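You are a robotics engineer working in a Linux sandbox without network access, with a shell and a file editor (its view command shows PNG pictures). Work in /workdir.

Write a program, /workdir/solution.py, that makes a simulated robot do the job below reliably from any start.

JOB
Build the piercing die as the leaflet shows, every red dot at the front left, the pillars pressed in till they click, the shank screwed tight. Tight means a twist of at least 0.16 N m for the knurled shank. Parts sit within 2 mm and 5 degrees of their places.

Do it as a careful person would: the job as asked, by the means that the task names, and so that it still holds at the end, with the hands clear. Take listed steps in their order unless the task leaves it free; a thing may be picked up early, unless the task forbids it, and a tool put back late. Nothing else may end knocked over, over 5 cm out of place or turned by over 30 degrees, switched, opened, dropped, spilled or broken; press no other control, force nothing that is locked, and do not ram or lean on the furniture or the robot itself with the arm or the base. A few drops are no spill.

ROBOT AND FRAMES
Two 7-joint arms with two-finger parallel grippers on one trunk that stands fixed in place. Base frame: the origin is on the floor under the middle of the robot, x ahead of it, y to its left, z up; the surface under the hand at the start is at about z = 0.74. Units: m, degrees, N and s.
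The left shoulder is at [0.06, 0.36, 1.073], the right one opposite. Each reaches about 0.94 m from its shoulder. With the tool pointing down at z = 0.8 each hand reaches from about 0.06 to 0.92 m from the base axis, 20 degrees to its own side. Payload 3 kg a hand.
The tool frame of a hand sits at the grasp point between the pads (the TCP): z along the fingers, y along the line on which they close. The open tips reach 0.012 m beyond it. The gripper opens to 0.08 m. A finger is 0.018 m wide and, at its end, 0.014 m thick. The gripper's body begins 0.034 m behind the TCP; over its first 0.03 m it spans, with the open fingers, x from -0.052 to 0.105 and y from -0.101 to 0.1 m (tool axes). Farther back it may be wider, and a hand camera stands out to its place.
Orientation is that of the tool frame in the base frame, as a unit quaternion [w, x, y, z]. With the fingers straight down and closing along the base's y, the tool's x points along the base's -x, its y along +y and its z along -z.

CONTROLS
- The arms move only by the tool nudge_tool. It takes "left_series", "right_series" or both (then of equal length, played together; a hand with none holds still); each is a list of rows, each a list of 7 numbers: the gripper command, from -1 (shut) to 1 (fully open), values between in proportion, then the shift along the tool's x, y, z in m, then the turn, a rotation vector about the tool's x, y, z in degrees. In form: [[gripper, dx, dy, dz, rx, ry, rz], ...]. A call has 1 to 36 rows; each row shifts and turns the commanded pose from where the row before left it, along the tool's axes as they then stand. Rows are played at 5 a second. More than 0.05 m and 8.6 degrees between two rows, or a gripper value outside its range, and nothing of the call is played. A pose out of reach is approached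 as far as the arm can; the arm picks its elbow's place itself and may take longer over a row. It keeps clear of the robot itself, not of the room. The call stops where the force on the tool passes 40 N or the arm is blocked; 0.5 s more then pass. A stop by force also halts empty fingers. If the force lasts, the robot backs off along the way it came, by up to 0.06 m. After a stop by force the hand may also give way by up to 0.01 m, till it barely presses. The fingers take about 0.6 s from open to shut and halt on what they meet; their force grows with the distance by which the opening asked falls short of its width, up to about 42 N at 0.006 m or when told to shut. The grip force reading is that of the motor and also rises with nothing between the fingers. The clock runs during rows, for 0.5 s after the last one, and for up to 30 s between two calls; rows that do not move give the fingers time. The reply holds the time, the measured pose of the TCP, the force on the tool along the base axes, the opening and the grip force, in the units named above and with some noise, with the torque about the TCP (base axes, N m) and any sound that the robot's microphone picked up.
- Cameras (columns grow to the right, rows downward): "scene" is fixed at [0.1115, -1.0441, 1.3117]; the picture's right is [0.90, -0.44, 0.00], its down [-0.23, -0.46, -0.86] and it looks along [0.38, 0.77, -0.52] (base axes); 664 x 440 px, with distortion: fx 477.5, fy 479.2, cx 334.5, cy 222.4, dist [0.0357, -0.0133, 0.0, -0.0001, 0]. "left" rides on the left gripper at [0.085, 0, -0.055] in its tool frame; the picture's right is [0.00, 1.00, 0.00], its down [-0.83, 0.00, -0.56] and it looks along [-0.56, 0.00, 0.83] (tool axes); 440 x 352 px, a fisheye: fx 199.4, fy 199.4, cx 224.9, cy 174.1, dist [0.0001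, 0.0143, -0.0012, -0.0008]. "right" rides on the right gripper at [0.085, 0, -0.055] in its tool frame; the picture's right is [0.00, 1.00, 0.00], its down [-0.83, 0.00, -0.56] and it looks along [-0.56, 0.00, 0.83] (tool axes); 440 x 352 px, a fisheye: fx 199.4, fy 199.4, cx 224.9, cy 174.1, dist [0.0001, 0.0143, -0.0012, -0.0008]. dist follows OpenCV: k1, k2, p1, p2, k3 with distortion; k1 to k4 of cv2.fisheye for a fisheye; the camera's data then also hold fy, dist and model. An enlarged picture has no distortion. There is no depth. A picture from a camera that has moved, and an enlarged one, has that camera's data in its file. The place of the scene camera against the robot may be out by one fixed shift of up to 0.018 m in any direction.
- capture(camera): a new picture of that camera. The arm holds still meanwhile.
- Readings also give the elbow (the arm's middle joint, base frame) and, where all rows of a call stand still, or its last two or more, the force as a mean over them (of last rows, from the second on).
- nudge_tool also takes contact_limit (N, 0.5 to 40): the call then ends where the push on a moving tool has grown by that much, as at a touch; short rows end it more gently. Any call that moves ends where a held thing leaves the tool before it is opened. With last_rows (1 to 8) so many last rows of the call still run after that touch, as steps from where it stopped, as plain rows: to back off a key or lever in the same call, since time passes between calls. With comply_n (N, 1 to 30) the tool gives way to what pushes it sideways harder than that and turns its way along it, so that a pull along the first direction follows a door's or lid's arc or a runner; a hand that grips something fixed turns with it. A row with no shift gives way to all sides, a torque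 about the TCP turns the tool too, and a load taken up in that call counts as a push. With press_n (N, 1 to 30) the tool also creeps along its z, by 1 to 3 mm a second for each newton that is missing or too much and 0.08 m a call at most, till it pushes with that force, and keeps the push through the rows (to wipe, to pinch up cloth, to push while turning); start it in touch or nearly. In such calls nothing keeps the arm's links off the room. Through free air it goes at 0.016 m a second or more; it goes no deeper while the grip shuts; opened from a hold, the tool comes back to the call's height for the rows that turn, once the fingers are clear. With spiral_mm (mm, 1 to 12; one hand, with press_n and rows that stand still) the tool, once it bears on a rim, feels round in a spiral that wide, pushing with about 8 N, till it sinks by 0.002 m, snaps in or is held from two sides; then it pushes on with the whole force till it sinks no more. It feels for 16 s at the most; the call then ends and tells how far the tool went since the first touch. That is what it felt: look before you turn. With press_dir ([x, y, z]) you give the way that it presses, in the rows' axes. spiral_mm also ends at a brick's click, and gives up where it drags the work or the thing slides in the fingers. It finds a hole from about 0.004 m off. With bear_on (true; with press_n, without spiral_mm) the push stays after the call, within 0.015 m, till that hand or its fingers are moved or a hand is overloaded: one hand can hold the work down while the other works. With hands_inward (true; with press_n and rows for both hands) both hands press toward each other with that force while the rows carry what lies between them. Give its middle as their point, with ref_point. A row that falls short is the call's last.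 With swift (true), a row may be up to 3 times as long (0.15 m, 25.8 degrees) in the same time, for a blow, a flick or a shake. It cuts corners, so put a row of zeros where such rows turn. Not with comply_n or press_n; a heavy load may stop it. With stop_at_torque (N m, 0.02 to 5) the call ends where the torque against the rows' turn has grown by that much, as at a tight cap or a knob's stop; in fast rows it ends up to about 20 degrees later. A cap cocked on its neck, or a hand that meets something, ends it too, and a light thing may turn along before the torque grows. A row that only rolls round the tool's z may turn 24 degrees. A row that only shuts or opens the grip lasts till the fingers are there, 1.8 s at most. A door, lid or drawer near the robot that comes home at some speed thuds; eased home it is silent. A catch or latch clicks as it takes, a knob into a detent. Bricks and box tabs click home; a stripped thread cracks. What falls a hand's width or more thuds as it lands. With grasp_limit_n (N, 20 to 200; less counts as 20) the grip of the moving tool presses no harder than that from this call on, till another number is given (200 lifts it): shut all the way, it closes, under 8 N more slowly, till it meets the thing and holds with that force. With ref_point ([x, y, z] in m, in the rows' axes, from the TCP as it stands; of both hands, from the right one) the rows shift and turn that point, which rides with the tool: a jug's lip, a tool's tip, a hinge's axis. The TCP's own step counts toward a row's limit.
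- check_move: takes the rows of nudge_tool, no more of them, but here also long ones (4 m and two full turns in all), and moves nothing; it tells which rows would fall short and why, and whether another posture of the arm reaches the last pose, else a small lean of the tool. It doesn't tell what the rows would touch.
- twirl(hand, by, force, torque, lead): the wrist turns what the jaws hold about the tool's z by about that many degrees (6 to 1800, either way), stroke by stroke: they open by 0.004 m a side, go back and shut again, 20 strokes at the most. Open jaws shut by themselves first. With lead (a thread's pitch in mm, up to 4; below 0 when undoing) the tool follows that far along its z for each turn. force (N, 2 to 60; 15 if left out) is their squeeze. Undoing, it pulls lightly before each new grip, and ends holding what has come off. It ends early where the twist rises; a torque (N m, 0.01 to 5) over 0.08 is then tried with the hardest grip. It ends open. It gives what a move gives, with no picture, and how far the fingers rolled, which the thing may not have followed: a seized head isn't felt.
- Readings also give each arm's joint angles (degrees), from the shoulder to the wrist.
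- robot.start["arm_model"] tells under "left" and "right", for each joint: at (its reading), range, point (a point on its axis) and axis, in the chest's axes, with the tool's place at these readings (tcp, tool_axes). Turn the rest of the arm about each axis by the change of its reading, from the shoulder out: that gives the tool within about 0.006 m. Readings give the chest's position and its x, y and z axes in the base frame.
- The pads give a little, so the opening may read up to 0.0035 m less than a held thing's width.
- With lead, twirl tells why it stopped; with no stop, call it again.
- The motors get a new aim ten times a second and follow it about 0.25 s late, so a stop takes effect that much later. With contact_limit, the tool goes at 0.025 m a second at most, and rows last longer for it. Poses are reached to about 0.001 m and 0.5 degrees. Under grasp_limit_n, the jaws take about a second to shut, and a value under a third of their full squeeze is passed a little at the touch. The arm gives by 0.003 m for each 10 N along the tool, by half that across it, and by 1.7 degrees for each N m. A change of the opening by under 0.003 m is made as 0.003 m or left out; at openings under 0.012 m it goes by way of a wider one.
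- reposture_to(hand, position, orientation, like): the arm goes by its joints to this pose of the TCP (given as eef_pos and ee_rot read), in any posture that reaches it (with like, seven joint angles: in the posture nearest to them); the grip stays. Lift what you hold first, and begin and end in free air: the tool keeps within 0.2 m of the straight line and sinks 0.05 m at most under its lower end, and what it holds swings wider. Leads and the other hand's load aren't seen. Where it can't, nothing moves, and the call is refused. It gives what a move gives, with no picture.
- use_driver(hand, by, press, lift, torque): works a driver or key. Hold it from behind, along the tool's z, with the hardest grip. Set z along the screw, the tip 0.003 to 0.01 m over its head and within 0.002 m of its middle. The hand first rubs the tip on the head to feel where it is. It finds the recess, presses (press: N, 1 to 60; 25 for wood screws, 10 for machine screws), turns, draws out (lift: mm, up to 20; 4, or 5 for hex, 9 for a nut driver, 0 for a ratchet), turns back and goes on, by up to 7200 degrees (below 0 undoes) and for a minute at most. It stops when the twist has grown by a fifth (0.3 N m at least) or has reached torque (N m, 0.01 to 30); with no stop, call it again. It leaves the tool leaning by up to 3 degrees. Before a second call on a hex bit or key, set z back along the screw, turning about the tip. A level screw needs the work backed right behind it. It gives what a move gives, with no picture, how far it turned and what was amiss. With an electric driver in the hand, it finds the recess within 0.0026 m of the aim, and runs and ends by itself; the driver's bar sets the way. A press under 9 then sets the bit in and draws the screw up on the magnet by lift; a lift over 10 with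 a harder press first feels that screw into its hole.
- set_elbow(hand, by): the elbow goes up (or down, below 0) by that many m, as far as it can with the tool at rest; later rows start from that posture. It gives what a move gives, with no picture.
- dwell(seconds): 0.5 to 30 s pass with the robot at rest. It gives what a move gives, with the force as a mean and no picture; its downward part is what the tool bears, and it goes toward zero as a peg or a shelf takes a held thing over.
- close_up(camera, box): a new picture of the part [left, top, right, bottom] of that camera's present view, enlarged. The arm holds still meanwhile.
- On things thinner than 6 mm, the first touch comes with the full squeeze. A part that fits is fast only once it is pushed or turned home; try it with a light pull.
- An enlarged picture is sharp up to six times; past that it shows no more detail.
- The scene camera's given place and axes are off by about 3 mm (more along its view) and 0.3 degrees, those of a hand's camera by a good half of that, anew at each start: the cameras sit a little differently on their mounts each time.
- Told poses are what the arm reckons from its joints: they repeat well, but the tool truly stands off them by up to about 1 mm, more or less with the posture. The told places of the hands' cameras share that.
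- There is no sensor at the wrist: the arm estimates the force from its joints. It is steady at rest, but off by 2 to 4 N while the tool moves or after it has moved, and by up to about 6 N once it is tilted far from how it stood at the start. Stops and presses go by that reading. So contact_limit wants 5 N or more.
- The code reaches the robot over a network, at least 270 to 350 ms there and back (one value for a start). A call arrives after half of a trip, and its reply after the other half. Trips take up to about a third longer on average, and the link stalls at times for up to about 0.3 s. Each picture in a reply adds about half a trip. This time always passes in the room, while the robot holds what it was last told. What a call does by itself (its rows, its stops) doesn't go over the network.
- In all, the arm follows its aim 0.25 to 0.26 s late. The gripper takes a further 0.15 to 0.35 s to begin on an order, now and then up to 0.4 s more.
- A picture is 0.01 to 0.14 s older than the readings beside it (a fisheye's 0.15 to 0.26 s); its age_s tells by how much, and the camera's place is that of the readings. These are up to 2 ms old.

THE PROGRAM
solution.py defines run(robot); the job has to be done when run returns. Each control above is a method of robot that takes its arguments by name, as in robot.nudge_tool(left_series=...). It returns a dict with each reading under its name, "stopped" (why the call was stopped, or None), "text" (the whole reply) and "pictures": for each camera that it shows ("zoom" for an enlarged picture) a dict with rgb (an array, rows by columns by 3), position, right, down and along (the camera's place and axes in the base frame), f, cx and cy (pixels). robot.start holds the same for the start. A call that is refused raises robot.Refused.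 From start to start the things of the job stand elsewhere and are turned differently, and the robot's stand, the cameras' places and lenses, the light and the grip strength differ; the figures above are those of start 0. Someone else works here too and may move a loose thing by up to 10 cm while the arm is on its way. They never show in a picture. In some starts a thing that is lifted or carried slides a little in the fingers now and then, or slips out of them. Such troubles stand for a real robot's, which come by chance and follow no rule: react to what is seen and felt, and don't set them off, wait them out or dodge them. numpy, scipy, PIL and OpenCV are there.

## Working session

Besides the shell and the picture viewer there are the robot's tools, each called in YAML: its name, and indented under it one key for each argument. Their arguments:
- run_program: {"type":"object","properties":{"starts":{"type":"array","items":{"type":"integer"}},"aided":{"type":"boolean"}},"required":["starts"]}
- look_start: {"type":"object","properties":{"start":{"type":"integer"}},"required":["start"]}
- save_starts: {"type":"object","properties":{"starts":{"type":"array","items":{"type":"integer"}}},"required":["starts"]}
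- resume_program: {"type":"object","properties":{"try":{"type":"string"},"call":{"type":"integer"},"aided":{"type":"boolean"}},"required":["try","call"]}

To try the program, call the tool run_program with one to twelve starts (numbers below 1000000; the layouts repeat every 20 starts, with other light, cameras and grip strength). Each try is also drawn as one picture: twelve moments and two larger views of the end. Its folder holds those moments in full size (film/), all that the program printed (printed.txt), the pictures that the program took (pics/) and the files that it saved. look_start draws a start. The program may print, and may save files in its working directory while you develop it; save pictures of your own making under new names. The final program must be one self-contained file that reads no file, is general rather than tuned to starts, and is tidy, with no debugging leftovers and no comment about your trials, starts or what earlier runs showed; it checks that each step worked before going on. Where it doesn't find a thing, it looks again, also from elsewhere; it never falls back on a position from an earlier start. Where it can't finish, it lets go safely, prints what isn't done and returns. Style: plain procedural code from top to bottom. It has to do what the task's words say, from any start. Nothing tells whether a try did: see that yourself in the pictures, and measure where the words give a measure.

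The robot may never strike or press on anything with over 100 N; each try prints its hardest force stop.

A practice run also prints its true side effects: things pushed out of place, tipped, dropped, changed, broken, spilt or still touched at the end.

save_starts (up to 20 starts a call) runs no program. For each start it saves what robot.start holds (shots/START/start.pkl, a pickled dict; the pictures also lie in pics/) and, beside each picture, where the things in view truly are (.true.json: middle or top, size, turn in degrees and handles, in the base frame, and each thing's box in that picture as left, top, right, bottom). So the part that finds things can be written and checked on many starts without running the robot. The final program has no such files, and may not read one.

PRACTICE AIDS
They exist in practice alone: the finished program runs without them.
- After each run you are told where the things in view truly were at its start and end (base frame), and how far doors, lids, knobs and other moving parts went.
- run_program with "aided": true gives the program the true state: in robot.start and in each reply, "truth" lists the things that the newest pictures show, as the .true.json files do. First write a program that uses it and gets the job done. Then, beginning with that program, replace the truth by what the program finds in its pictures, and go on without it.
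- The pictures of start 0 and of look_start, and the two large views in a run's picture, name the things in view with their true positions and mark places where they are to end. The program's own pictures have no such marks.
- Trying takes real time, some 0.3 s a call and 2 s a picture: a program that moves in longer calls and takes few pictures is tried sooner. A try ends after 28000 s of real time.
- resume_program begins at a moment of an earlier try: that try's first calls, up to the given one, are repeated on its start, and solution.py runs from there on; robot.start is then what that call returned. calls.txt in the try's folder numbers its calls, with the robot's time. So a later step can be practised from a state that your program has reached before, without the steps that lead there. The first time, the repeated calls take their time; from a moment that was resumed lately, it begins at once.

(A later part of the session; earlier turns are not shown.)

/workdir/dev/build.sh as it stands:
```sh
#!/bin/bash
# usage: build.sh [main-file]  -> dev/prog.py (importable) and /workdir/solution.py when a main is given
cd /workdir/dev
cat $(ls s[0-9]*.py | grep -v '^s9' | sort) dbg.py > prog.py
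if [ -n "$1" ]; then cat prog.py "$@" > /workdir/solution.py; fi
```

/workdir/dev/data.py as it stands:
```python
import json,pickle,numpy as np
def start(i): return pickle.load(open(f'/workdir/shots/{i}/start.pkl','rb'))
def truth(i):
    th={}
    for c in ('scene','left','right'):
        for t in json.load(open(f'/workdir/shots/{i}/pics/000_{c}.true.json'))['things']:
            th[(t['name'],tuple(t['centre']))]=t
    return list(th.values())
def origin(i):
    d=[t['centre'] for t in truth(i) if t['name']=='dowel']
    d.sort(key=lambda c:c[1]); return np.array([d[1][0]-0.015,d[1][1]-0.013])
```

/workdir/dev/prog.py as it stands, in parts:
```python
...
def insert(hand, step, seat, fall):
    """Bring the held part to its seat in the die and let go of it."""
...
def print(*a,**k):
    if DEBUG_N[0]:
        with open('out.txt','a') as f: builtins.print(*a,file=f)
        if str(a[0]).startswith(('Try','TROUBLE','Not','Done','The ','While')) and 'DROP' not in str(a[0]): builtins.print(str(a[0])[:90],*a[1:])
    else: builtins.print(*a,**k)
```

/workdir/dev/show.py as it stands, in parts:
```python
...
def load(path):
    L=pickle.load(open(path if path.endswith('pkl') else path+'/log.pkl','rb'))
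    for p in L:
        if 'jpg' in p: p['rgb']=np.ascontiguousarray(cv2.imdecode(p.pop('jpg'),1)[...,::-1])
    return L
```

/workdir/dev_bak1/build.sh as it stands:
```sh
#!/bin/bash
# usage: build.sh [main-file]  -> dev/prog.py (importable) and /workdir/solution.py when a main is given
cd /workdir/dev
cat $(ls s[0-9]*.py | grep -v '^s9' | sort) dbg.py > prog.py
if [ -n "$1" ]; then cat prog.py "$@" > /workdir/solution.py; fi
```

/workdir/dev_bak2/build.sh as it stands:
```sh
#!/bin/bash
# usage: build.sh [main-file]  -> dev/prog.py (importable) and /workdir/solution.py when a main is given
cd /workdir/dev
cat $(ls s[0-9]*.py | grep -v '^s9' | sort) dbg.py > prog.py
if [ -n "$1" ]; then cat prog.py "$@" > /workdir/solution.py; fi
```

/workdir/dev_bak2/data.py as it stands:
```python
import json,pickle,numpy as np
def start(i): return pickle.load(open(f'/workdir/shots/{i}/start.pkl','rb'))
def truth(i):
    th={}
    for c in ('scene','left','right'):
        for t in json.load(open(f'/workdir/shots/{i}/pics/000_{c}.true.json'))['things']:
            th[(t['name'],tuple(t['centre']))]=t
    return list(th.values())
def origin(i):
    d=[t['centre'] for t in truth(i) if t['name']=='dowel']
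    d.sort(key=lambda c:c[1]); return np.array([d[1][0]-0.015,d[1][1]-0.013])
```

```bash
cd /workdir/dev; sed -n 200,400p s8b.py; cat s8c.py; cat m_a.py m_d.py m_r.py dbg.py
```

```text
    guides = [thing for thing in THINGS if thing["state"] == "fitted" and (thing["kind"] == "pillar" or not thing["round"])]
    before = shoe["pose"]
    score = fit([shoe] + guides, pictures, [1, 1, 0.5, 0, 0, 0.15])
    for thing in THINGS:
        if thing["state"] == "fitted" and not any(thing is guide for guide in guides):
            thing["pose"] = shoe["pose"] @ inv(before) @ thing["pose"]
    print("  die", round(score, 2), DEBUG_six(inv(before) @ shoe["pose"]))  # DEBUG
    DEBUG_mark("die", shoe, *guides)  # DEBUG


def height_over(hand, seat):
    return apply(inv(seat), ARM[hand]["held"]["pose"][:3, 3])[2]


def lower_into(hand, seat, goal, entry):
    """Lower the held part step by step to the goal height over its seat, giving way to what pushes it aside."""
    arm = ARM[hand]
    height, stalls = entry + 1.5 * MM, 0
    move(hand, lifted(seat, height) @ inv(arm["grip"]), step=0.003)
    calm = force_on(hand)
    while height > goal and stalls < 8:
        push = force_on(hand) - calm
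        print("   in", round(height / MM, 1), push.round(1), DEBUG_six(inv(seat) @ arm["held"]["pose"])[:3].round(1))  # DEBUG
        if norm(push[:2]) > 1.8:
            seat = shift(*(0.15 * MM * push[:2])) @ seat
        stalls = stalls + 1 if push[2] > 2.5 else 0
        if push[2] < 2.5 + 2 * max(stalls - 1, 0):
            height = max(height - (1.2 * MM if height > entry - 6 * MM or stalls else 6 * MM), goal)
        move(hand, lifted(seat, height) @ inv(arm["grip"]), step=0.003, trust=0)
    print("   end", round(height / MM, 1), (force_on(hand) - calm).round(1), DEBUG_six(inv(seat) @ arm["held"]["pose"])[:3].round(1))  # DEBUG
    return height_over(hand, seat) < max(goal, 0) + 2.5 * MM


def press_home(hand):
    """Press the held pillar down till it clicks."""
    arm = ARM[hand]
    down = (-arm["aim"][2, :3]).tolist()
    if "snap" not in arm["heard"]:
        move(hand, arm["aim"], rest=10, press_n=30, press_dir=down)
    for step in (1 * MM, 3 * MM, 6 * MM):
        if "snap" not in arm["heard"]:
            move(hand, lifted(arm["aim"], -24 * MM), step=step)
    return "snap" in arm["heard"]


def twirl(hand, degrees, torque):
    """Turn the shank, which the open fingers then let go of. Returns why that ended, or an empty text."""
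    reply = note(ROBOT.twirl(hand=hand, by=degrees, lead=1.5 * np.sign(degrees), torque=torque, force=20))
    ARM[hand].update(aim=measured(hand), gap=READ[hand + "_width"], held=None)
    print("  twirl", DEBUG_short(reply).split("right_grip_force")[-1], DEBUG_six(measured(hand))[:3], force_on(hand))  # DEBUG
    return reply["stopped"] or ""


def screw_tight(hand):
    """Turn the shank in till the twist is well over what is asked. Returns whether it got there."""
    for _ in range(4):
        stopped = twirl(hand, 1080, 0.25)
        if stopped:
            return "torque asked" in stopped
    return False


def insert(hand, step, seat, fall):
    """Bring the held part to its seat in the die and let go of it."""
    arm = ARM[hand]
    thing, spin, entry = arm["held"], inv(seat_of(step)) @ seat, (step[4] - step[3]) * MM
    print("put", step, hand, round(yaw_of(seat @ inv(arm["grip"]))), fall, READ["time"], len(DEBUG_LOG))  # DEBUG
    move_die(arm["shoe"])
    travel(hand, lifted(seat_of(step) @ spin @ inv(arm["grip"]), entry + 22 * MM))
    pictures = []
    for height in (6 * MM, None):
        check_hold(hand)
        pictures.append(photo(hand, around(lifted(seat_of(step), entry)[:3, 3], 0.05 if thing["round"] else 0.12)))
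        sight_die(hand, pictures)
        if height:
            move(hand, lifted(seat_of(step) @ spin @ inv(arm["grip"]), entry + height), step=0.01)
    seat = seat_of(step) @ spin
    DEBUG_state("seat")  # DEBUG
    arm["heard"] = ""
    went = lower_into(hand, seat, 6 * MM if thing["kind"] == "shank" else fall or -1.5 * MM, entry)
    if not went and height_over(hand, seat) > entry - 5 * MM:
        move(hand, lifted(seat, entry + 8 * MM) @ inv(arm["grip"]), step=0.003)
        arm["misses"] += 1
        raise Trouble(f"the {thing['kind']} did not go in")
    if thing["kind"] == "pillar":
        thing["fast"] = press_home(hand)
        print("  click", thing["fast"], DEBUG_six(inv(seat) @ thing["pose"])[:3])  # DEBUG
    if thing["kind"] == "shank":
        DEBUG_state("screw")  # DEBUG
        thing["fast"] = screw_tight(hand)
    else:
        let_go(hand)


def height_seen(hand, thing, seat, entry):
    """Rise from the part and see how far over its seat it stands. None if it does not show there."""
    pictures, thing["pose"] = [], seat
    for rise in (0.03, 0.05):
        move(hand, lifted(ARM[hand]["aim"], rise), step=rise / 3)
        pictures.append(snapshot(hand, thing, 10 * MM))
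        ARM[hand]["gap"] = max(ARM[hand]["gap"], min(thing["width"] + 10 * MM, 0.08))
    best_pose(thing, pictures, np.array([lifted(seat, z) for z in np.arange(-6 * MM, entry + 4 * MM, 0.5 * MM)]), 1 * MM)
    score = fit([thing], pictures, [1, 1, 3, 0, 0, 0 if thing["round"] else 1], reach=1.0 * MM)
    print("  after", thing["kind"], round(score, 2), DEBUG_six(inv(seat) @ thing["pose"])[:3])  # DEBUG
    DEBUG_mark("after", thing)  # DEBUG
    return thing["pose"][2, 3] - seat[2, 3] if score > 0.22 else None


def tamp(hand, thing, seat):
    """Push the part down with the finger tips. Returns how far over its seat it then stands."""
    arm = ARM[hand]
    tip = np.array([9 * np.clip(-10 * arm["aim"][2, 0], -1, 1), 0, 12]) * MM
    top = apply(seat, [0, 0, thing["solids"][:, 3].max()])
    goal = shift(*(top - apply(arm["aim"], tip))) @ arm["aim"]
    set_gap(hand, 0.0)
    move(hand, lifted(goal, max(thing["pose"][2, 3] - seat[2, 3], 0) + 10 * MM), step=0.01, contact_limit=10)
    move(hand, lifted(goal, -8 * MM), step=0.002, contact_limit=12)
    height = apply(measured(hand), tip)[2] - top[2]
    if thing["kind"] == "pillar" and abs(height) < 4 * MM:
        thing["fast"] = press_home(hand)
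    print("  tamp", round(height / MM, 1), thing.get("fast"))  # DEBUG
    move(hand, lifted(arm["aim"], 0.03), step=0.01)
    return height


def screw_on(hand, thing, seat, entry):
    """Take hold of the shank where it stands in the boss and turn it on. Returns how far over its seat it ends."""
    arm = ARM[hand]
    arm["gap"] = thing["width"] + 16 * MM
    goal = tool_pose(top_of(thing) - 16 * MM * UP, yaw_of(arm["aim"]))
    if not move(hand, lifted(goal, 0.04)) and not move(hand, goal, step=0.005, contact_limit=9):
        if thing.get("fast"):
            twirl(hand, -540, 1.0)
        thing["fast"] = screw_tight(hand)
    return height_seen(hand, thing, seat, entry)


def put(hand, step, seat, fall):
    """Fit the held part, then see, and if in doubt feel, that it is home."""
    thing, entry, slipped = ARM[hand]["held"], (step[4] - step[3]) * MM, False
    spin, thing["fast"] = inv(seat_of(step)) @ seat, False
    try:
        insert(hand, step, seat, fall)
    except Trouble:
        if ARM[hand]["held"] or norm(thing["pose"][:2, 3] - seat[:2, 3]) > 0.02:
            raise
        slipped = True
        regain(thing)
    thing["state"], seat = "fitted", seat_of(step) @ spin
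    height = height_seen(hand, thing, seat, entry)
    on_pillar = thing["kind"] in ("collar", "spring")
    for felt in (False, True, True):
        fast = thing["fast"] or thing["kind"] not in ("pillar", "shank")
        if height is None or height < -7 * MM:
            thing["pose"] = seat
            lose(thing)
            raise Trouble(f"the {thing['kind']} is not in its place")
        if fast and abs(height) < (7 * MM if on_pillar else 2.2 * MM) and (felt or on_pillar or not slipped):
            thing["pose"] = seat
            return
        if not on_pillar:
            height = screw_on(hand, thing, seat, entry) if thing["kind"] == "shank" else tamp(hand, thing, seat)
    thing.update(state="loose", pose=lifted(seat, height or 0))
    raise Trouble(f"the {thing['kind']} did not go home")


def set_down(hand, seat):
    """Put the held part on the bench in this pose."""
    arm = ARM[hand]
    thing = arm["held"]
    print("set down", thing["kind"], DEBUG_six(seat), READ["time"])  # DEBUG
    travel(hand, lifted(seat @ inv(arm["grip"]), 0.03))
    check_hold(hand)
    move(hand, lifted(seat, -2 * MM) @ inv(arm["grip"]), step=0.003, contact_limit=7)
    let_go(hand)
    thing.update(state="loose", pose=seat)
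    move(hand, lifted(arm["aim"], 0.04), step=0.015)


# ---------------------------------------------------------------- the job

# For each step of the leaflet: the part, its seat's x, y and z on the lower shoe, and the height at which it enters.
STEPS = ([("dowel", x, y, 12, 24) for x, y, _ in DOWEL_HOLES] + [("die block", 0, 0, 24, 40)]
         + [(size + " button", x, 0, 24, 40) for size, x in zip(SIZES, ROW)]
         + [("pillar", x, 0, 6, 24) for x in (-76, 76)] + [("collar", x, 0, 24, 136) for x in (-76, 76)]
         + [("stripper plate", 0, 0, 54, 136)] + [("spring", x, 0, 62, 136) for x in (-76, 76)]
         + [("punch plate", 0, 0, 94, 136)] + [(size + " punch", x, 0, 58, 104) for size, x in zip(SIZES, ROW)]
         + [("upper shoe", 0, 0, 104, 136), ("shank", 0, 0, 125.5, 137)])


def rise_for(step):
    return (step[4] - step[3] + 25) * MM


def plan_step(step, things):
    plans = [plan_for(thing, [seat_of(step)], rise_for(step)) for thing in things]
    return min(filter(None, plans), key=lambda plan: plan["cost"], default=None)


def free_spots(thing, on_its_side=False):
    """A few poses on the bench that have room round them and are handy for an arm."""
    x, y = known("lower shoe")[0]["pose"][:2, 3]
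    skin, spots, chosen = skin_of(thing["solids"], 12 * MM), [], []
    hand_points = apply(side_grips(thing)[0][1], BODY_SKIN[::3]) if on_its_side else skin[:0]
    for place in [(x + dx, y + dy) for dx in np.arange(-0.19, 0.12, 0.02) for dy in np.arange(-0.51, 0.52, 0.03)]:
        hand = nearer_hand(place[1])
        away = norm(place - ARM[hand]["points"][0][:2])
        if on_its_side:
            middle = heading(hand, shift(*place)) - 45 * SIDE[hand]
            poses = [lying(thing["kind"], *place, middle + yaw) for yaw in (-75, 75)]
        else:
            poses = [standing(*place, yaw) for yaw in ((0,) if thing["round"] else (-90, 0))]
        for pose in poses:
            points = apply(pose, skin)
            room = min(clearance(points, [thing], 0.07), 0.015 + clearance(apply(pose, hand_points), [thing], 0.07))
            edge = points[:, 0].min() - x + 0.22
            if room > 0.025 and edge > 0 and norm(place - thing.get("stood", thing["pose"])[:2, 3]) > 0.04:
                spots.append((abs(away - 0.5) - 4 * room - 2 * min(edge, 0.1) + 0.1 * abs(place[1] - y), pose))
    for _, pose in sorted(spots, key=lambda entry: entry[0]):
        if len(chosen) < 6 and all(np.abs(pose - old).max() > 0.06 for old in chosen):
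            chosen.append(pose)
    return chosen


def plan_aside(thing):
    """A way to move the thing to a free spot, or None."""
    return plan_for(thing, free_spots(thing), 0.05)


def plan_room(step):
    """A way to move aside what hinders the step's part, or else that part itself."""
    others = [other for other in THINGS if other["state"] == "loose"]
    for thing in known(step[0], "loose"):
        others.sort(key=lambda other: distance_to(thing["solids"], apply(inv(thing["pose"]), corners_of(other))).min())
        near = [other for other in others if other is not thing][:4]
        for away in [[]] + [[other] for other in near] + [near[:count] for count in (2, 3, 4)]:
            for other in away:
                other["state"] = "held"
            helps = plan_aside(thing) if not away else plan_step(step, [thing]) or plan_aside(thing)
            for other in away:
                other["state"] = "loose"
            plan = helps and (plan_aside(away[-1]) if away else helps)
            if plan:
                return plan
    return None


def in_the_way(step):
    """The loose parts of other steps that lie where this one's part is to go."""
    points = apply(seat_of(step), skin_of(SHAPES[step[0]]["solids"], 6 * MM))
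    return [thing for thing in THINGS if thing["state"] == "loose" and thing["kind"] != step[0]
            and clearance(points, [other for other in THINGS if other is not thing]) < 5 * MM]


def back_off():
    """Raise the empty hands from whatever they were doing."""
    for hand, arm in ARM.items():
        if not arm["held"]:
            if arm["aim"][2, 3] < 1.0:
                if arm["gap"] < READ[hand + "_width"] + 4 * MM and READ[hand + "_width"] > 4 * MM:
                    set_gap(hand, READ[hand + "_width"] + 10 * MM)
                move(hand, lifted(arm["aim"], 1.02 - arm["aim"][2, 3]), step=0.02)
            arm["gap"] = 0.08


def is_crosswise(hand):
    """Whether the held part's axis lies across the fingers."""
    return ARM[hand]["held"]["round"] and ARM[hand]["grip"][2, 2] > -0.66


def put_aside(hand):
    way = way_from_grip(hand, free_spots(ARM[hand]["held"], is_crosswise(hand)), 0.05)
    if not way:
        raise Trouble(f"there is no room to put the {ARM[hand]['held']['kind']} down")
    set_down(hand, way[0])


def drop_gently(hand):
    """Lower the held part till it touches what is under it, and let go."""
    arm = ARM[hand]
    height = corners_of(arm["held"])[:, 2].min() - TABLE
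    move(hand, lifted(arm["aim"], -height), step=0.005, contact_limit=7)
    arm["held"]["state"] = "loose"
    let_go(hand)


def go_on_with(step):
    """Do the next thing that the step needs. Returns whether the step is done."""
    for hand, arm in ARM.items():
        if arm["held"]:
            if is_crosswise(hand):
                if not hand_over(hand):
                    put_aside(hand)
                return False
            way = arm["held"]["kind"] == step[0] and arm["misses"] < 2 and way_from_grip(hand, [seat_of(step)], rise_for(step))
            if way:
                put(hand, step, *way)
            else:
                put_aside(hand)
            return bool(way)
    things = known(step[0], "loose")
    for thing in LOST:
        if not thing.get("sought") or (thing["kind"] == step[0] and not things):
            DEBUG_state("search")  # DEBUG
            search(thing)
            return False
    hindrances = in_the_way(step)
    plan = plan_aside(hindrances[0]) if hindrances else plan_step(step, things) or plan_room(step)
    if plan:
        take(plan)
        return False
    for thing in hindrances[:1] or things:
        plan = plan_drag(thing)
        if plan:
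            drag(thing, *plan)
            return False
    for thing in hindrances[:1] or things:
        thing.pop("stood", None)
        lose(thing)
    raise Trouble(f"there is no way to grip the {step[0]}")


def do_step(step):
    DEBUG_state(STEPS.index(step))  # DEBUG
    troubles = 0
    for _ in range(30):
        try:
            DEBUG_step[0] = STEPS.index(step)  # DEBUG
            if troubles < 7 and go_on_with(step):
                return
            if any(thing.get("sought") and thing["kind"] == step[0] for thing in LOST) and not known(step[0], "loose"):
                troubles += 4
        except Trouble as trouble:
            troubles += 1
            print(f"Trying again, as {trouble}.")
            print("   at", READ["time"], "pic", len(DEBUG_LOG), [DEBUG_six(t["pose"]) for t in LOST])  # DEBUG
            back_off()
    raise Trouble(f"the {step[0]} could not be brought to its place")


def leave():
    """Put down what a hand still holds and take both hands away from the work."""
    for hand, arm in ARM.items():
        for action in (put_aside, drop_gently):
            try:
                if arm["held"]:
                    action(hand)
            except Trouble as trouble:
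                print(f"While letting go: {trouble}.")
    back_off()
    for hand in SIDE:
        try:
            park(hand)
        except Trouble as trouble:
            print(f"While withdrawing: {trouble}.")
def run(robot):
    set_up(DEBUG_Robot(robot))
    try:
        survey()
        for step in STEPS: do_step(step)
        print("Done", READ["time"])
    except Trouble as e: print("TROUBLE",e)
    finally:
        DEBUG_dump()
    leave()
import random
_move, _travel = move, travel
DROP = {"left": {}, "on": False}
def travel(hand, goal):
    DROP["on"] = True
    try: _travel(hand, goal)
    finally: DROP["on"] = False
def move(hand, *poses, **k):
    arm = ARM[hand]; i = DEBUG_step[0]
    if DROP["on"] and arm["held"] and DROP["left"].get(i) and len(poses) > 6:
        DROP["left"][i] = 0
        n = max(3, int(len(poses) * RND.choice([0.15, 0.2, 0.3, 0.4, 0.55])))
        rows = rows_along(arm["aim"], poses[:n + 3], 0.0, k.get("step", .04))[:36]
        for r in rows[-4:]: r[0] = float(min((arm["width"] + 0.012) / 0.04 - 1, 1))
        DEBUG_state("drop")
        note(ROBOT.nudge_tool(**{hand + "_series": rows})); arm["aim"] = measured(hand)
        thing = arm["held"]; thing["pose"] = measured(hand) @ arm["grip"]; arm["held"] = None; arm["gap"] = READ[hand + "_width"]
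        lose(thing); print("DROPPED", thing["kind"], DEBUG_six(thing["pose"]))
        raise Trouble(f"DROP {thing['kind']}")
    return _move(hand, *poses, **k)
def run(robot):
    global RND
    RND = random.Random(int(robot.start["left_eef_pos"][0] * 1e4) + int(robot.start["pictures"]["left"]["rgb"].sum()))
    set_up(DEBUG_Robot(robot))
    DROP["left"].update({i: RND.random() < 0.5 for i in range(len(STEPS))})
    try:
        survey()
        for step in STEPS:
            try: do_step(step)
            except Trouble as e:
                print("TROUBLE", e); DEBUG_dump(); leave()
                if last_word({"kind": step[0]}) not in ("dowel", "button", "punch", "spring"): break
        print("Done", READ["time"])
    except Trouble as e: print("TROUBLE",e)
    finally:
        DEBUG_dump()
    leave()
def run(robot):
    DEBUG_restore(robot,*RES)
    try:
        for step in STEPS[FIRST:]: do_step(step)
        print("Done", READ["time"])
    except Trouble as e: print("TROUBLE",e)
    finally:
        DEBUG_dump()
    leave()
import pickle, time
np.set_printoptions(suppress=True, precision=4, linewidth=200)
DEBUG_LOG = []
def DEBUG_light(p):
    if "jpg" in p: return p
    q = {k: v for k, v in p.items() if k in ("f", "centre", "told", "pose", "tool", "hand", "width", "n", "time", "tag", "things", "fits", "place")}
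    q["jpg"] = cv2.imencode(".jpg", p["rgb"][..., ::-1], [cv2.IMWRITE_JPEG_QUALITY, 97, cv2.IMWRITE_JPEG_SAMPLING_FACTOR, cv2.IMWRITE_JPEG_SAMPLING_FACTOR_444])[1]
    return q
def DEBUG_keep(picture):
    picture["n"] = len(DEBUG_LOG); picture["time"] = READ["time"]
    picture["things"]=[(t['kind'],t['state'],t['pose'].copy()) for t in THINGS]
    if DEBUG_LOG: DEBUG_LOG[-1]=DEBUG_light(DEBUG_LOG[-1])
    DEBUG_LOG.append(picture)
def DEBUG_dump():
    pickle.dump([DEBUG_light(p) for p in DEBUG_LOG], open("log.pkl", "wb"))

DEBUG_V=[0]
def DEBUG_rated(things,rated):
    if DEBUG_V[0] and things: print('   ',things[0]['pose'][:2,3].round(3),[(t['kind'],round(s,2)) for s,t in rated],[t.get('DEBUG_colour') for t in things[:1]])
def DEBUG_six(P): return np.r_[P[:3,3]*1000,np.degrees(Rotation.from_matrix(P[:3,:3]).as_rotvec())].round(2)
DEBUG_CALLS=[]
def DEBUG_reply(hand,r,goal,options):
    err=((ARM[hand]['bias']+r[hand+'_eef_pos']-goal[:3,3])*1000).round(1)
    extra={k:v for k,v in r.items() if 'heard' in k}
    w,x,y,z=r[hand+'_ee_rot']; rot=np.degrees((Rotation.from_matrix(goal[:3,:3]).inv()*Rotation.from_quat([x,y,z,w])).as_rotvec()).round(1)
    line=f"{r['time']:.1f} {hand} {options} err {err} {rot} F {r[hand+'_force']} T {r[hand+'_torque']} w {r[hand+'_width']} q {np.round(r[hand+'_joint angles']).astype(int)} {(r['stopped'] or '').replace('the force on the tool','F')[:60]} {extra}"
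    DEBUG_CALLS.append(line)
    if r['stopped'] or 'press_n' in options or extra: print('     ',line)
def DEBUG_mark(tag,*things):
    p=DEBUG_LOG[-1]; p['tag']=tag
    p['fits']=[project(p,apply(t['pose'],edges_in(p,t)[:,:3])).astype(np.float32) for t in things]
    p['things']=[(t['kind'],t['state'],t['pose'].copy()) for t in THINGS]
def DEBUG_plan(p):
    g=p['grip']; return f"{p['hand']} cost {p['cost']:.1f} grip {(g[:3,3]*1000).round(1)} pitch {np.degrees(np.arcsin(g[2,0])):.0f} yaw {yaw_of(p['take']):.0f} gap {p['gap']*1000:.0f} t={READ['time']:.0f} pic {len(DEBUG_LOG)}"
_dump=DEBUG_dump
def DEBUG_dump():
    _dump(); open('moves.txt','w').write('\n'.join(DEBUG_CALLS))
    pickle.dump(dict(things=[(t['kind'],t['state'],t['pose']) for t in THINGS],arm={h:{k:ARM[h].get(k) for k in('mount','bench','shoe')} for h in ARM}),open('state.pkl','wb'))
def DEBUG_short(r):
    return " | ".join(l for l in r["text"].split("\n") if not any(w in l for w in ("chest","joint angles","elbow","ee_rot")))

import copy
DEBUG_N=[0]; DEBUG_step=[0]; DEBUG_STATES=[]
class DEBUG_Robot:
    def __init__(s,r): s.r=r
    def __getattr__(s,k):
        v=getattr(s.r,k)
        if k in('start','Refused'): return v
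        def f(**a):
            DEBUG_N[0]+=1; return v(**a)
        return f
def DEBUG_state(tag):
    keep=lambda t:{k:v for k,v in t.items() if k not in SHAPES[t['kind']]}
    arm={h:{**a,'held':a['held'] and [t is a['held'] for t in THINGS].index(True),'lens':{**a['lens'],'rgb':a['lens']['rgb'].shape}} for h,a in ARM.items()}
    DEBUG_STATES.append((tag,DEBUG_N[0],tag if isinstance(tag,int) else DEBUG_step[0],pickle.dumps(([keep(t) for t in THINGS],[keep(t) for t in LOST],arm,READ))))
    pickle.dump(DEBUG_STATES,open('states.pkl','wb'))
def DEBUG_restore(robot,n,blob):
    global ROBOT
    ROBOT=DEBUG_Robot(robot); DEBUG_N[0]=n
    T,Lo,arm,R=pickle.loads(blob)
    THINGS[:]=[{**t,**SHAPES[t['kind']]} for t in T]; LOST[:]=[{**t,**SHAPES[t['kind']]} for t in Lo]; READ.update(R)
    for h,a in arm.items(): ARM[h]={**a,'held':None if a['held'] is None else THINGS[a['held']],'lens':{**a['lens'],'rgb':np.zeros(a['lens']['rgb'],np.uint8)}}

import builtins
def print(*a,**k):
    if DEBUG_N[0]:
        with open('out.txt','a') as f: builtins.print(*a,file=f)
        if str(a[0]).startswith(('Try','TROUBLE','Not','Done','The ','While')) and 'DROP' not in str(a[0]): builtins.print(str(a[0])[:90],*a[1:])
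    else: builtins.print(*a,**k)
```

```bash
cd /workdir/dev; ./build.sh m_a.py; ls -t /workdir/dev | head -40; ls -t /tmp/*.py 2>/dev/null | head; grep -l "ripple" *.py /tmp/*.py 2>/dev/null; ls /workdir/runs | tail -40; cat ts2.py
```

```text
prog.py
mix.py
ins.py
s8b.py
m_1.py
s7b.py
s8c.py
s8.py
ts2.py
ts.py
s2.py
s5.py
s4.py
tv.py
fm.py
lg.sh
dbg.py
m_d.py
s6.py
s3.py
m_t.py
m_r.py
m_a.py
mkres.py
s7.py
s1.py
m5.py
tp.py
prof.py
v.py
tl.py
s3b.py
t10.py
t9.py
t8.py
t7.py
t6.py
t5.py
t4.py
t3.py
/tmp/c.py
/tmp/res.py
/tmp/s.py
/tmp/q.py
/tmp/l.py
/tmp/prog_tp.py
008_start16
008_start17
008_start18
008_start19
009_start27
010_start0
011_start0
012_start0
013_start0
014_start0
014_start1
014_start3
015_start3
016_start3
017_start3
018_start3
019_start3
020_start3
020_start5
021_start3
021_start5
021_start6
021_start8
022_start101
022_start106
022_start118
023_start118
024_start122
024_start124
024_start127
024_start129
024_start131
024_start133
025_start129
026_start200
026_start210
026_start212
026_start214
026_start215
026_start216
from ts import *
import time,io,contextlib
sel=eval(sys.argv[1]); ims=[]; SC=.235 if len(sel)>20 else .45
for i,(run,s,P) in enumerate(cases(RUNS if len(sys.argv)<3 else sys.argv[2:])):
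    if i not in sel: continue
    t=enter(s); sw,ins=split(P,2 if run<'025' else 3); last=middle_of(t)
    st=sorted(((d+norm(p-last),p) for d,p in (stray_places if t['round'] else stray_dots)(t,sw) if is_at_hand(p)),key=lambda e:e[0]) if sw else []
    out=[]; best=None
    for pics in ins:
        b=pics[-1]; pics=list(pics)
        if 'stood' in t and norm(b['place']-apply(t['stood'],[0,0,t['height']/2]))<1e-4: former=[t['stood']]
        else: former=None
        t0=time.time()
        with contextlib.redirect_stdout(io.StringIO()):
            sc=rate_poses(t,pics,former,[2,2,0,0,0,0]) if former else pose_near(t,pics,b['place'])
        out.append(f"{'F' if former else ''}{sc:.2f}({time.time()-t0:.0f}s)")
        if best is None or sc>best[0]: best=(sc,t['pose'],b)
    t['pose']=best[1]
    rank=[k for k,(d,p) in enumerate(st) if norm((p-middle_of(t))[:2])<.03+t['radius']+t['height']/2][:1]
    print(i,run[-3:],t['kind'],*out,(middle_of(t)*1000).round(),round(tilt_of(t['pose'])),'rank',rank,[round(d,2) for d,_ in st[:3]],flush=True)
    ims.append(lab(cv2.resize(draw(best[2],[t],1),None,fx=.47,fy=.47,interpolation=cv2.INTER_AREA) if 0 else cv2.resize(draw(best[2],[t],2),None,fx=SC,fy=SC,interpolation=cv2.INTER_AREA),f"{i} {best[0]:.2f}"))
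tile(ims,int(1.9/SC))
```

```bash
cd /workdir/dev; cat v.py mix.py ins.py lg.sh tv.py tl.py mkres.py
```

```text
from tl import *
L=load('/workdir/runs/'+sys.argv[1]); idx=eval(sys.argv[2])
tile([marked(L[i],float(sys.argv[4]) if len(sys.argv)>4 else .7) for i in idx if i<len(L)],int(sys.argv[3]) if len(sys.argv)>3 else 6)
from tl import *
# mix.py cols scale RUN idx RUN idx ...
ims=[]
for run,idx in zip(sys.argv[3::2],sys.argv[4::2]):
    L=pickle.load(open(f'/workdir/runs/{run}/log.pkl','rb'))
    for i in eval(idx):
        p=L[i]; p['rgb']=np.ascontiguousarray(cv2.imdecode(p['jpg'],1)[...,::-1]); ims.append(marked(p,float(sys.argv[2])))
tile(ims,int(sys.argv[1]))
from tl import *
# ins.py RUN t0 t1 [tagprefix] [cols] [scale] : marked pictures in a time span
L=load('/workdir/runs/'+sys.argv[1]); t0,t1=float(sys.argv[2]),float(sys.argv[3]); pre=sys.argv[4] if len(sys.argv)>4 else ''
P=[p for p in L if t0<=p['time']<=t1 and str(p.get('tag','')).startswith(pre)][:24]
tile([marked(p,float(sys.argv[6]) if len(sys.argv)>6 else .7) for p in P],int(sys.argv[5]) if len(sys.argv)>5 else 5)
#!/bin/bash
# lg.sh RUN [from-regex] [lines]
grep -v "^   in\|  hold\|  die\|  look\|neighbour\|   end\|   guess\|^stock\|lean\|^   at\|press_n\|  click" /workdir/runs/$1/out.txt | awk -v p="${2:-.}" '$0~p{f=1} f' | uniq | sed 's/  */ /g; s/stopped in row [0-9]* (.* hand)://; s/ T \[[^]]*\]//' | cut -c1-${4:-150} | head -${3:-60}
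from tl import *
import glob
def survey_pictures(run):
    S=pickle.load(open(f'/workdir/runs/{run}/states.pkl','rb')); DEBUG_restore(None,0,S[0][-1]); t0=READ['time']
    L=[p for p in load('/workdir/runs/'+run) if p['time']<=t0 and p['f']<700]
    for p in L: p['pose']=p['told']@ARM[p['hand']]['mount']
    THINGS[:]=known('lower shoe')+known('leaflet'); return L
if __name__=='__main__':
    L=survey_pictures(sys.argv[1]); print(len(L),[(p['hand'][0],round(p['f'])) for p in L]); prog.DEBUG_V[0]=1
    take_stock(L,['small button'])
    ims=[]
    for xy in eval(sys.argv[2]):
        for p in showing(L,np.r_[xy,.76],0)[:8]:
            u=project(p,np.r_[xy,.756]).astype(int); c=np.pad(p['rgb'],((30,30),(30,30),(0,0)))[u[1]:u[1]+60,u[0]:u[0]+60]
            ims.append(lab(cv2.resize(c,None,fx=2.6,fy=2.6,interpolation=cv2.INTER_CUBIC),f"{p['n']}{p['hand'][0]}"))
    tile(ims,8)
import sys; sys.path.insert(0,'/workdir/dev')
from prog import *
import prog
from show import *
from data import *
def draw(p,things,sc=2,gamma=.7,all=False):
    im=cv2.resize((255*(p['rgb']/255.)**gamma).astype(np.uint8),None,fx=sc,fy=sc,interpolation=cv2.INTER_CUBIC)
    for t in things:
        e=edges_in(p,t)
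        for u in (project(p,apply(t['pose'],e[:,:3]))+.5)*sc-.5:
            if abs(u).max()<5000: cv2.circle(im,(int(round(u[0])),int(round(u[1]))),1 if sc>1 else 0,(0,255,0),-1)
    return im
CAM=inv(np.array(tool_pose([0,0,0])))@np.eye(4)
def old(p):
    told=camera_pose(p); s=p['state']; h=p['hand']
    w,x,y,z=s[h+'_ee_rot']; T=shift(*s[h+'_eef_pos']); T[:3,:3]=Rotation.from_quat([x,y,z,w]).as_matrix()
    return dict(rgb=p['rgb'],f=p['f'],centre=np.array([p['cx'],p['cy']])-.5,told=told,pose=told.copy(),tool=T,hand=h,width=0.08,tag=p['tag'])
def kind_of(n):
    return {'stop collar':'collar','pillar spring':'spring','upper die shoe':'upper shoe'}.get(n,n.replace('die button','button'))
def true_things(i):
    return [new_thing(kind_of(t['name']),standing(t['centre'][0],t['centre'][1],t['yaw'],t['foot_top_z'][0])) for t in truth(i)]
def six(P): return np.r_[P[:3,3]*1000,np.degrees(Rotation.from_matrix(P[:3,:3]).as_rotvec())].round(2)
class R0:
    def __init__(s,i): s.start=start(i)
def survey(i):
    L=load(f'/workdir/runs/00{7+i//10}_start{i}')
    for p in L: p['centre']=p['centre']-.5
    return L
def restore(run):
    i=int(run.split('start')[1]); set_up(R0(i%20)); S=pickle.load(open(f'/workdir/runs/{run}/state.pkl','rb'))
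    for h in SIDE: ARM[h].update(S['arm'][h])
    THINGS[:]=[new_thing(k,P,s) for k,s,P in S['things']]
    return load('/workdir/runs/'+run)
def marked(p,sc=1.0,g=.75):
    im=cv2.resize((255*(p['rgb']/255.)**g).astype(np.uint8),None,fx=sc,fy=sc,interpolation=cv2.INTER_CUBIC)
    for f in p.get('fits',[]):
        for u in (f+.5)*sc-.5:
            if abs(u).max()<5000: cv2.circle(im,(int(round(u[0])),int(round(u[1]))),1,(0,255,0),-1)
    return lab(im,f"{p['n']} {p.get('tag','')}")
import sys,pickle,subprocess,base64,zlib
# mkres.py RUN TAG[:k] [main]  -> solution.py resuming at that state
S=pickle.load(open(f'/workdir/runs/{sys.argv[1]}/states.pkl','rb')); tag,_,k=sys.argv[2].partition(':')
e=[s for s in S if str(s[0])==tag][int(k or 0)]; n,t,blob=e[1],e[2] if len(e)>3 else e[0],e[-1]
open('/tmp/res.py','w').write(f"import base64,zlib\nRES=({n},zlib.decompress(base64.b64decode({base64.b64encode(zlib.compress(blob))!r})))\nFIRST={t!r}\n")
subprocess.run(['./build.sh','/tmp/res.py',sys.argv[3] if len(sys.argv)>3 else 'm_r.py']); print('resume',sys.argv[1],'call',n)
```

```bash
cd /workdir/dev; cat /tmp/c.py | head -40; ./lg.sh 026_start210 "take small punch" 70 170; cat ts.py
```

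```text
import sys; sys.path.insert(0,'/workdir/dev')
from tl import *
L=load('/workdir/runs/026_start215'); ims=[]
for p in L[:75]:
    if showing([p],np.array([.505,.022,.75]),-.01):
        u=project(p,[.505,.022,.75]).astype(int); r=int(.03*p['f']/.38); c=np.pad(p['rgb'],((r,r),(r,r),(0,0)))[u[1]:u[1]+2*r,u[0]:u[0]+2*r]
        ims.append(lab(cv2.resize(c,(150,150),interpolation=cv2.INTER_CUBIC),f"{p['n']}{p['hand'][0]} {p['time']:.0f}"))
tile(ims[:10],10,'/tmp/b.png')
tile([marked(L[i],.68) for i in (348,536,542,560,562)],5)
a,b=cv2.imread('/tmp/a.png'),cv2.imread('/tmp/b.png'); w=max(a.shape[1],b.shape[1])
cv2.imwrite('/tmp/a.png',np.vstack([np.pad(x,((0,0),(0,w-x.shape[1]),(0,0))) for x in (b,a)]))
take small punch right cost 0.7 grip [ 0. 0. 50.] pitch -0 yaw -30 gap 34 t=2895 pic 615
 size [0.14 0.77 0.18]
 size [0.13 0.68 0.16]
put ('small punch', -24, 0, 58, 104) right 45 0.01 2913.3 619
DROPPED small punch [ 626.54 -426.82 812.13 -0.15 -0.14 6.19]
Trying again, as DROP small punch.
 inspect [ 624. -434. 748.] 0.58 2933.5
 search small punch 0.58 [ 617.86 -464.71 743.01 -57.82 68.71 64.48]
drag small punch right [ 622.62 -437.28 766.04 -127.28 127.28 0. ] [0.0051 0.0296 0. ] 2933.5
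 size [0.2 0.26 0.56]
 2962.4 right {'contact_limit': 7} err [1.5 0.2 4.1] [ 0.6 -0.2 -0.2] F [1.7, 0.5, 0.7] w 0.0 q [-45 42 34 118 -45 32 -68]  F changed by as much as was {}
 inspect [ 631. -403. 748.] 0.12 2983.6
 inspect [ 516. -368. 748.] 0.21 2995.9
 inspect [ 590. -295. 772.] 0.17 3008.3
 inspect [ 630. -403. 748.] 0.14 3035.4
 inspect [ 516. -366. 748.] 0.51 3048.1
 search small punch 0.51 [ 537.48 -343.21 737.47 87.55 37.34 -107.94]
take upper shoe right cost 0.3 grip [ 0. 0. 20.] pitch -0 yaw -79 gap 72 t=3048 pic 650
Trying again, as the medium punch has been moved.
 inspect [ 631. -404. 749.] 0.14 3081.2
 inspect [ 591. -282. 773.] 0.08 3093.8
 inspect [ 631. -404. 749.] 0.14 3121.6
 inspect [ 624. -304. 811.] 0.22 3133.7
 inspect [ 624. -266. 789.] 0.16 3146.1
 inspect [ 624. -304. 853.] 0.23 3159.2
 inspect [ 624. -261. 811.] 0.18 3171.6
 inspect [ 624. -261. 853.] 0.17 3184.3
 inspect [ 623. -214. 789.] 0.21 3197.0
 reposture right [-39. -30. -0. 144. 0. 66. -39.] [-37. -30. -1. 144. -1. 66. -38.] [ 1.07 0.64 0.17 0.23 -0.23 0.11] 3209.8 None
 inspect [ 631. -403. 749.] 0.14 3275.5
 inspect [ 624. -304. 811.] 0.24 3287.4
 inspect [ 624. -266. 789.] 0.18 3299.9
 inspect [ 624. -304. 853.] 0.21 3312.9
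 inspect [ 624. -261. 811.] 0.16 3325.5
 inspect [ 624. -261. 853.] 0.19 3338.4
 inspect [ 623. -214. 789.] 0.18 3351.1
 inspect [ 630. -403. 749.] 0.13 3427.4
 inspect [ 624. -304. 811.] 0.2 3439.5
 inspect [ 624. -266. 789.] 0.16 3452.4
 inspect [ 624. -304. 853.] 0.22 3465.0
 inspect [ 624. -261. 811.] 0.17 3477.2
 inspect [ 624. -261. 853.] 0.16 3489.7
 inspect [ 623. -214. 789.] 0.18 3502.8
 search medium punch 0.24 [ 581.5 -371.42 756.56 0. 0. 0. ]
take upper shoe right cost 0.3 grip [ 0. 0. 20.] pitch -0 yaw -79 gap 72 t=3503 pic 783
 reposture right [-39. -30. -0. 144. 0. 66. -39.] [-37. -30. -2. 144. -1. 66. -38.] [ 0.55 0.56 -0.14 -0.11 -0.23 0. ] 3517.5 None
set down upper shoe [ 533.38 -629.54 740. -0. -0. -90. ] 3532.7
 3540.4 right {'contact_limit': 7} err [ 0.7 -0.2 2.9] [-0. -0.2 0. ] F [-0.3, -0.7, -4.6] w 0.054 q [-38 33 7 126 -10 22 68]  F changed by as much as was {}
take small punch right cost 5.6 grip [-13.1 0. 28. ] pitch -60 yaw -133 gap 28 t=3544 pic 787
 size [0.21 0.39 0.24]
 size [0.23 0.43 0.27]
hand over right [483.38 -70. 820. -74.5 106.39 38.78] [ 0. -0. 61. 177.27 31.26 -0. ] 3559.1
 reposture left [ 42. 8. 0. 111. 5. 60. -50.] [ 39. 7. 4. 111. 5. 59. -50.] [-0.27 -0.15 -0.31 -0.27 0.01 -0.29] 3575.1 None
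 3580.9 left {'contact_limit': 8} err [1. 0.1 4. ] [-0. -0.4 0.2] F [-0.1, 1.7, 1.3] w 0.0304 q [ 41 26 3 119 7 34 -53]  F changed by as much as was a {}
 reposture left [-39. -30. 0. 144. 0. 66. -39.] [-37. -30. -2. 144. -1. 66. -38.] [-0.22 -0.02 -0.1 0. -0.23 0.11] 3593.2 None
set down small punch [505.55 90.27 743.01 -0.28 83.77 0.31] 3593.2
take small punch right cost 0.1 grip [-8.8 0. 28. ] pitch -90 yaw 0 gap 28 t=3609 pic 792
 size [0.26 0.42 0.43]
Trying again, as the small punch was mistaken for the medium punch.
 inspect [ 631. -403. 748.] 0.62 3630.6
 search small punch 0.62 [ 624.39 -435.73 743.01 -57.33 68.98 63.93]
drag small punch right [ 626.32 -402.9 767.65 -150.08 86.65 15.77] [-0.0055 -0.0295 0. ] 3630.6
 size [0.19 0.24 0.44]
 3661.0 right {'contact_limit': 7} err [ 1.3 -0.2 5.3] [ 0.2 -0.1 -0. ] F [1.2, -0.4, -1.0] w 0.0 q [ -28 39 22 115 -7 36 -124]  F changed by as much as was a {}
TROUBLE the small punch could not be brought to its place
take medium punch right cost 0.1 grip [-7.8 0. 28. ] pitch -90 yaw 0 gap 30 t=3678 pic 799
 size [0.24 0.66 0.31]
 size [0.23 0.62 0.27]
hand over right [483.38 -70. 820. -74.5 106.39 38.78] [ 0. -0. 55. 177.27 31.26 -0. ] 3696.0
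DROPPED medium punch [490.54 -3.27 760.84 -9.59 66.92 42.6 ]
from tl import *
import glob
def cases(runs):
    for run in runs:
        S=pickle.load(open(f'/workdir/runs/{run}/states.pkl','rb')); L=None
        for k,s in enumerate(S):
            if s[0]!='search': continue
            L=L or load('/workdir/runs/'+run)
            t0=pickle.loads(s[-1])[3]['time']
            P=[]
            for p in L:
                if p['time']>t0:
                    if str(p.get('tag')).startswith(('look','neigh','hold')) or (k+1<len(S) and p['time']>pickle.loads(S[k+1][-1])[3]['time']): break
                    P.append(p)
            yield run,s,P
def enter(s):
    DEBUG_restore(None,0,s[-1]); return next((t for t in LOST if not t.get('sought')),LOST[0])
def split(P,NV=2):
    ins=[tuple(P[i-NV+1:i+1]) for i,p in enumerate(P) if str(p.get('tag')).startswith('insp')]
    used={q['n'] for pr in ins for q in pr}
    return [p for p in P if p['n'] not in used],ins
RUNS=sorted(r.split('/')[-1] for r in glob.glob('/workdir/runs/02[24]_*'))
```

```bash
cd /workdir/dev; python3 ins.py 026_start210 2920 3090 "" 6 .62; python3 - <<'E'
import sys; sys.path.insert(0,'/workdir/dev')
from tl import *
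L=pickle.load(open('/workdir/runs/026_start210/log.pkl','rb'))
print([(p['n'],round(p['time']),p.get('tag')) for p in L[615:655]])
E
```

```text
[(615, 2902, 'look small punch'), (616, 2902, 'neighbours'), (617, 2906, 'look small punch'), (618, 2911, 'hold'), (619, 2924, None), (620, 2924, None), (621, 2928, None), (622, 2931, None), (623, 2934, 'inspect small punch'), (624, 2956, 'look small punch'), (625, 2975, None), (626, 2975, None), (627, 2978, None), (628, 2981, None), (629, 2984, 'inspect small punch'), (630, 2990, None), (631, 2993, None), (632, 2996, 'inspect small punch'), (633, 3002, None), (634, 3005, None), (635, 3008, 'inspect small punch'), (636, 3015, None), (637, 3015, None), (638, 3019, None), (639, 3019, None), (640, 3022, None), (641, 3022, None), (642, 3026, None), (643, 3026, None), (644, 3029, None), (645, 3032, None), (646, 3035, 'inspect small punch'), (647, 3042, None), (648, 3045, None), (649, 3048, 'inspect small punch'), (650, 3062, 'look upper shoe'), (651, 3062, 'neighbours'), (652, 3072, None), (653, 3072, None), (654, 3075, None)]
```

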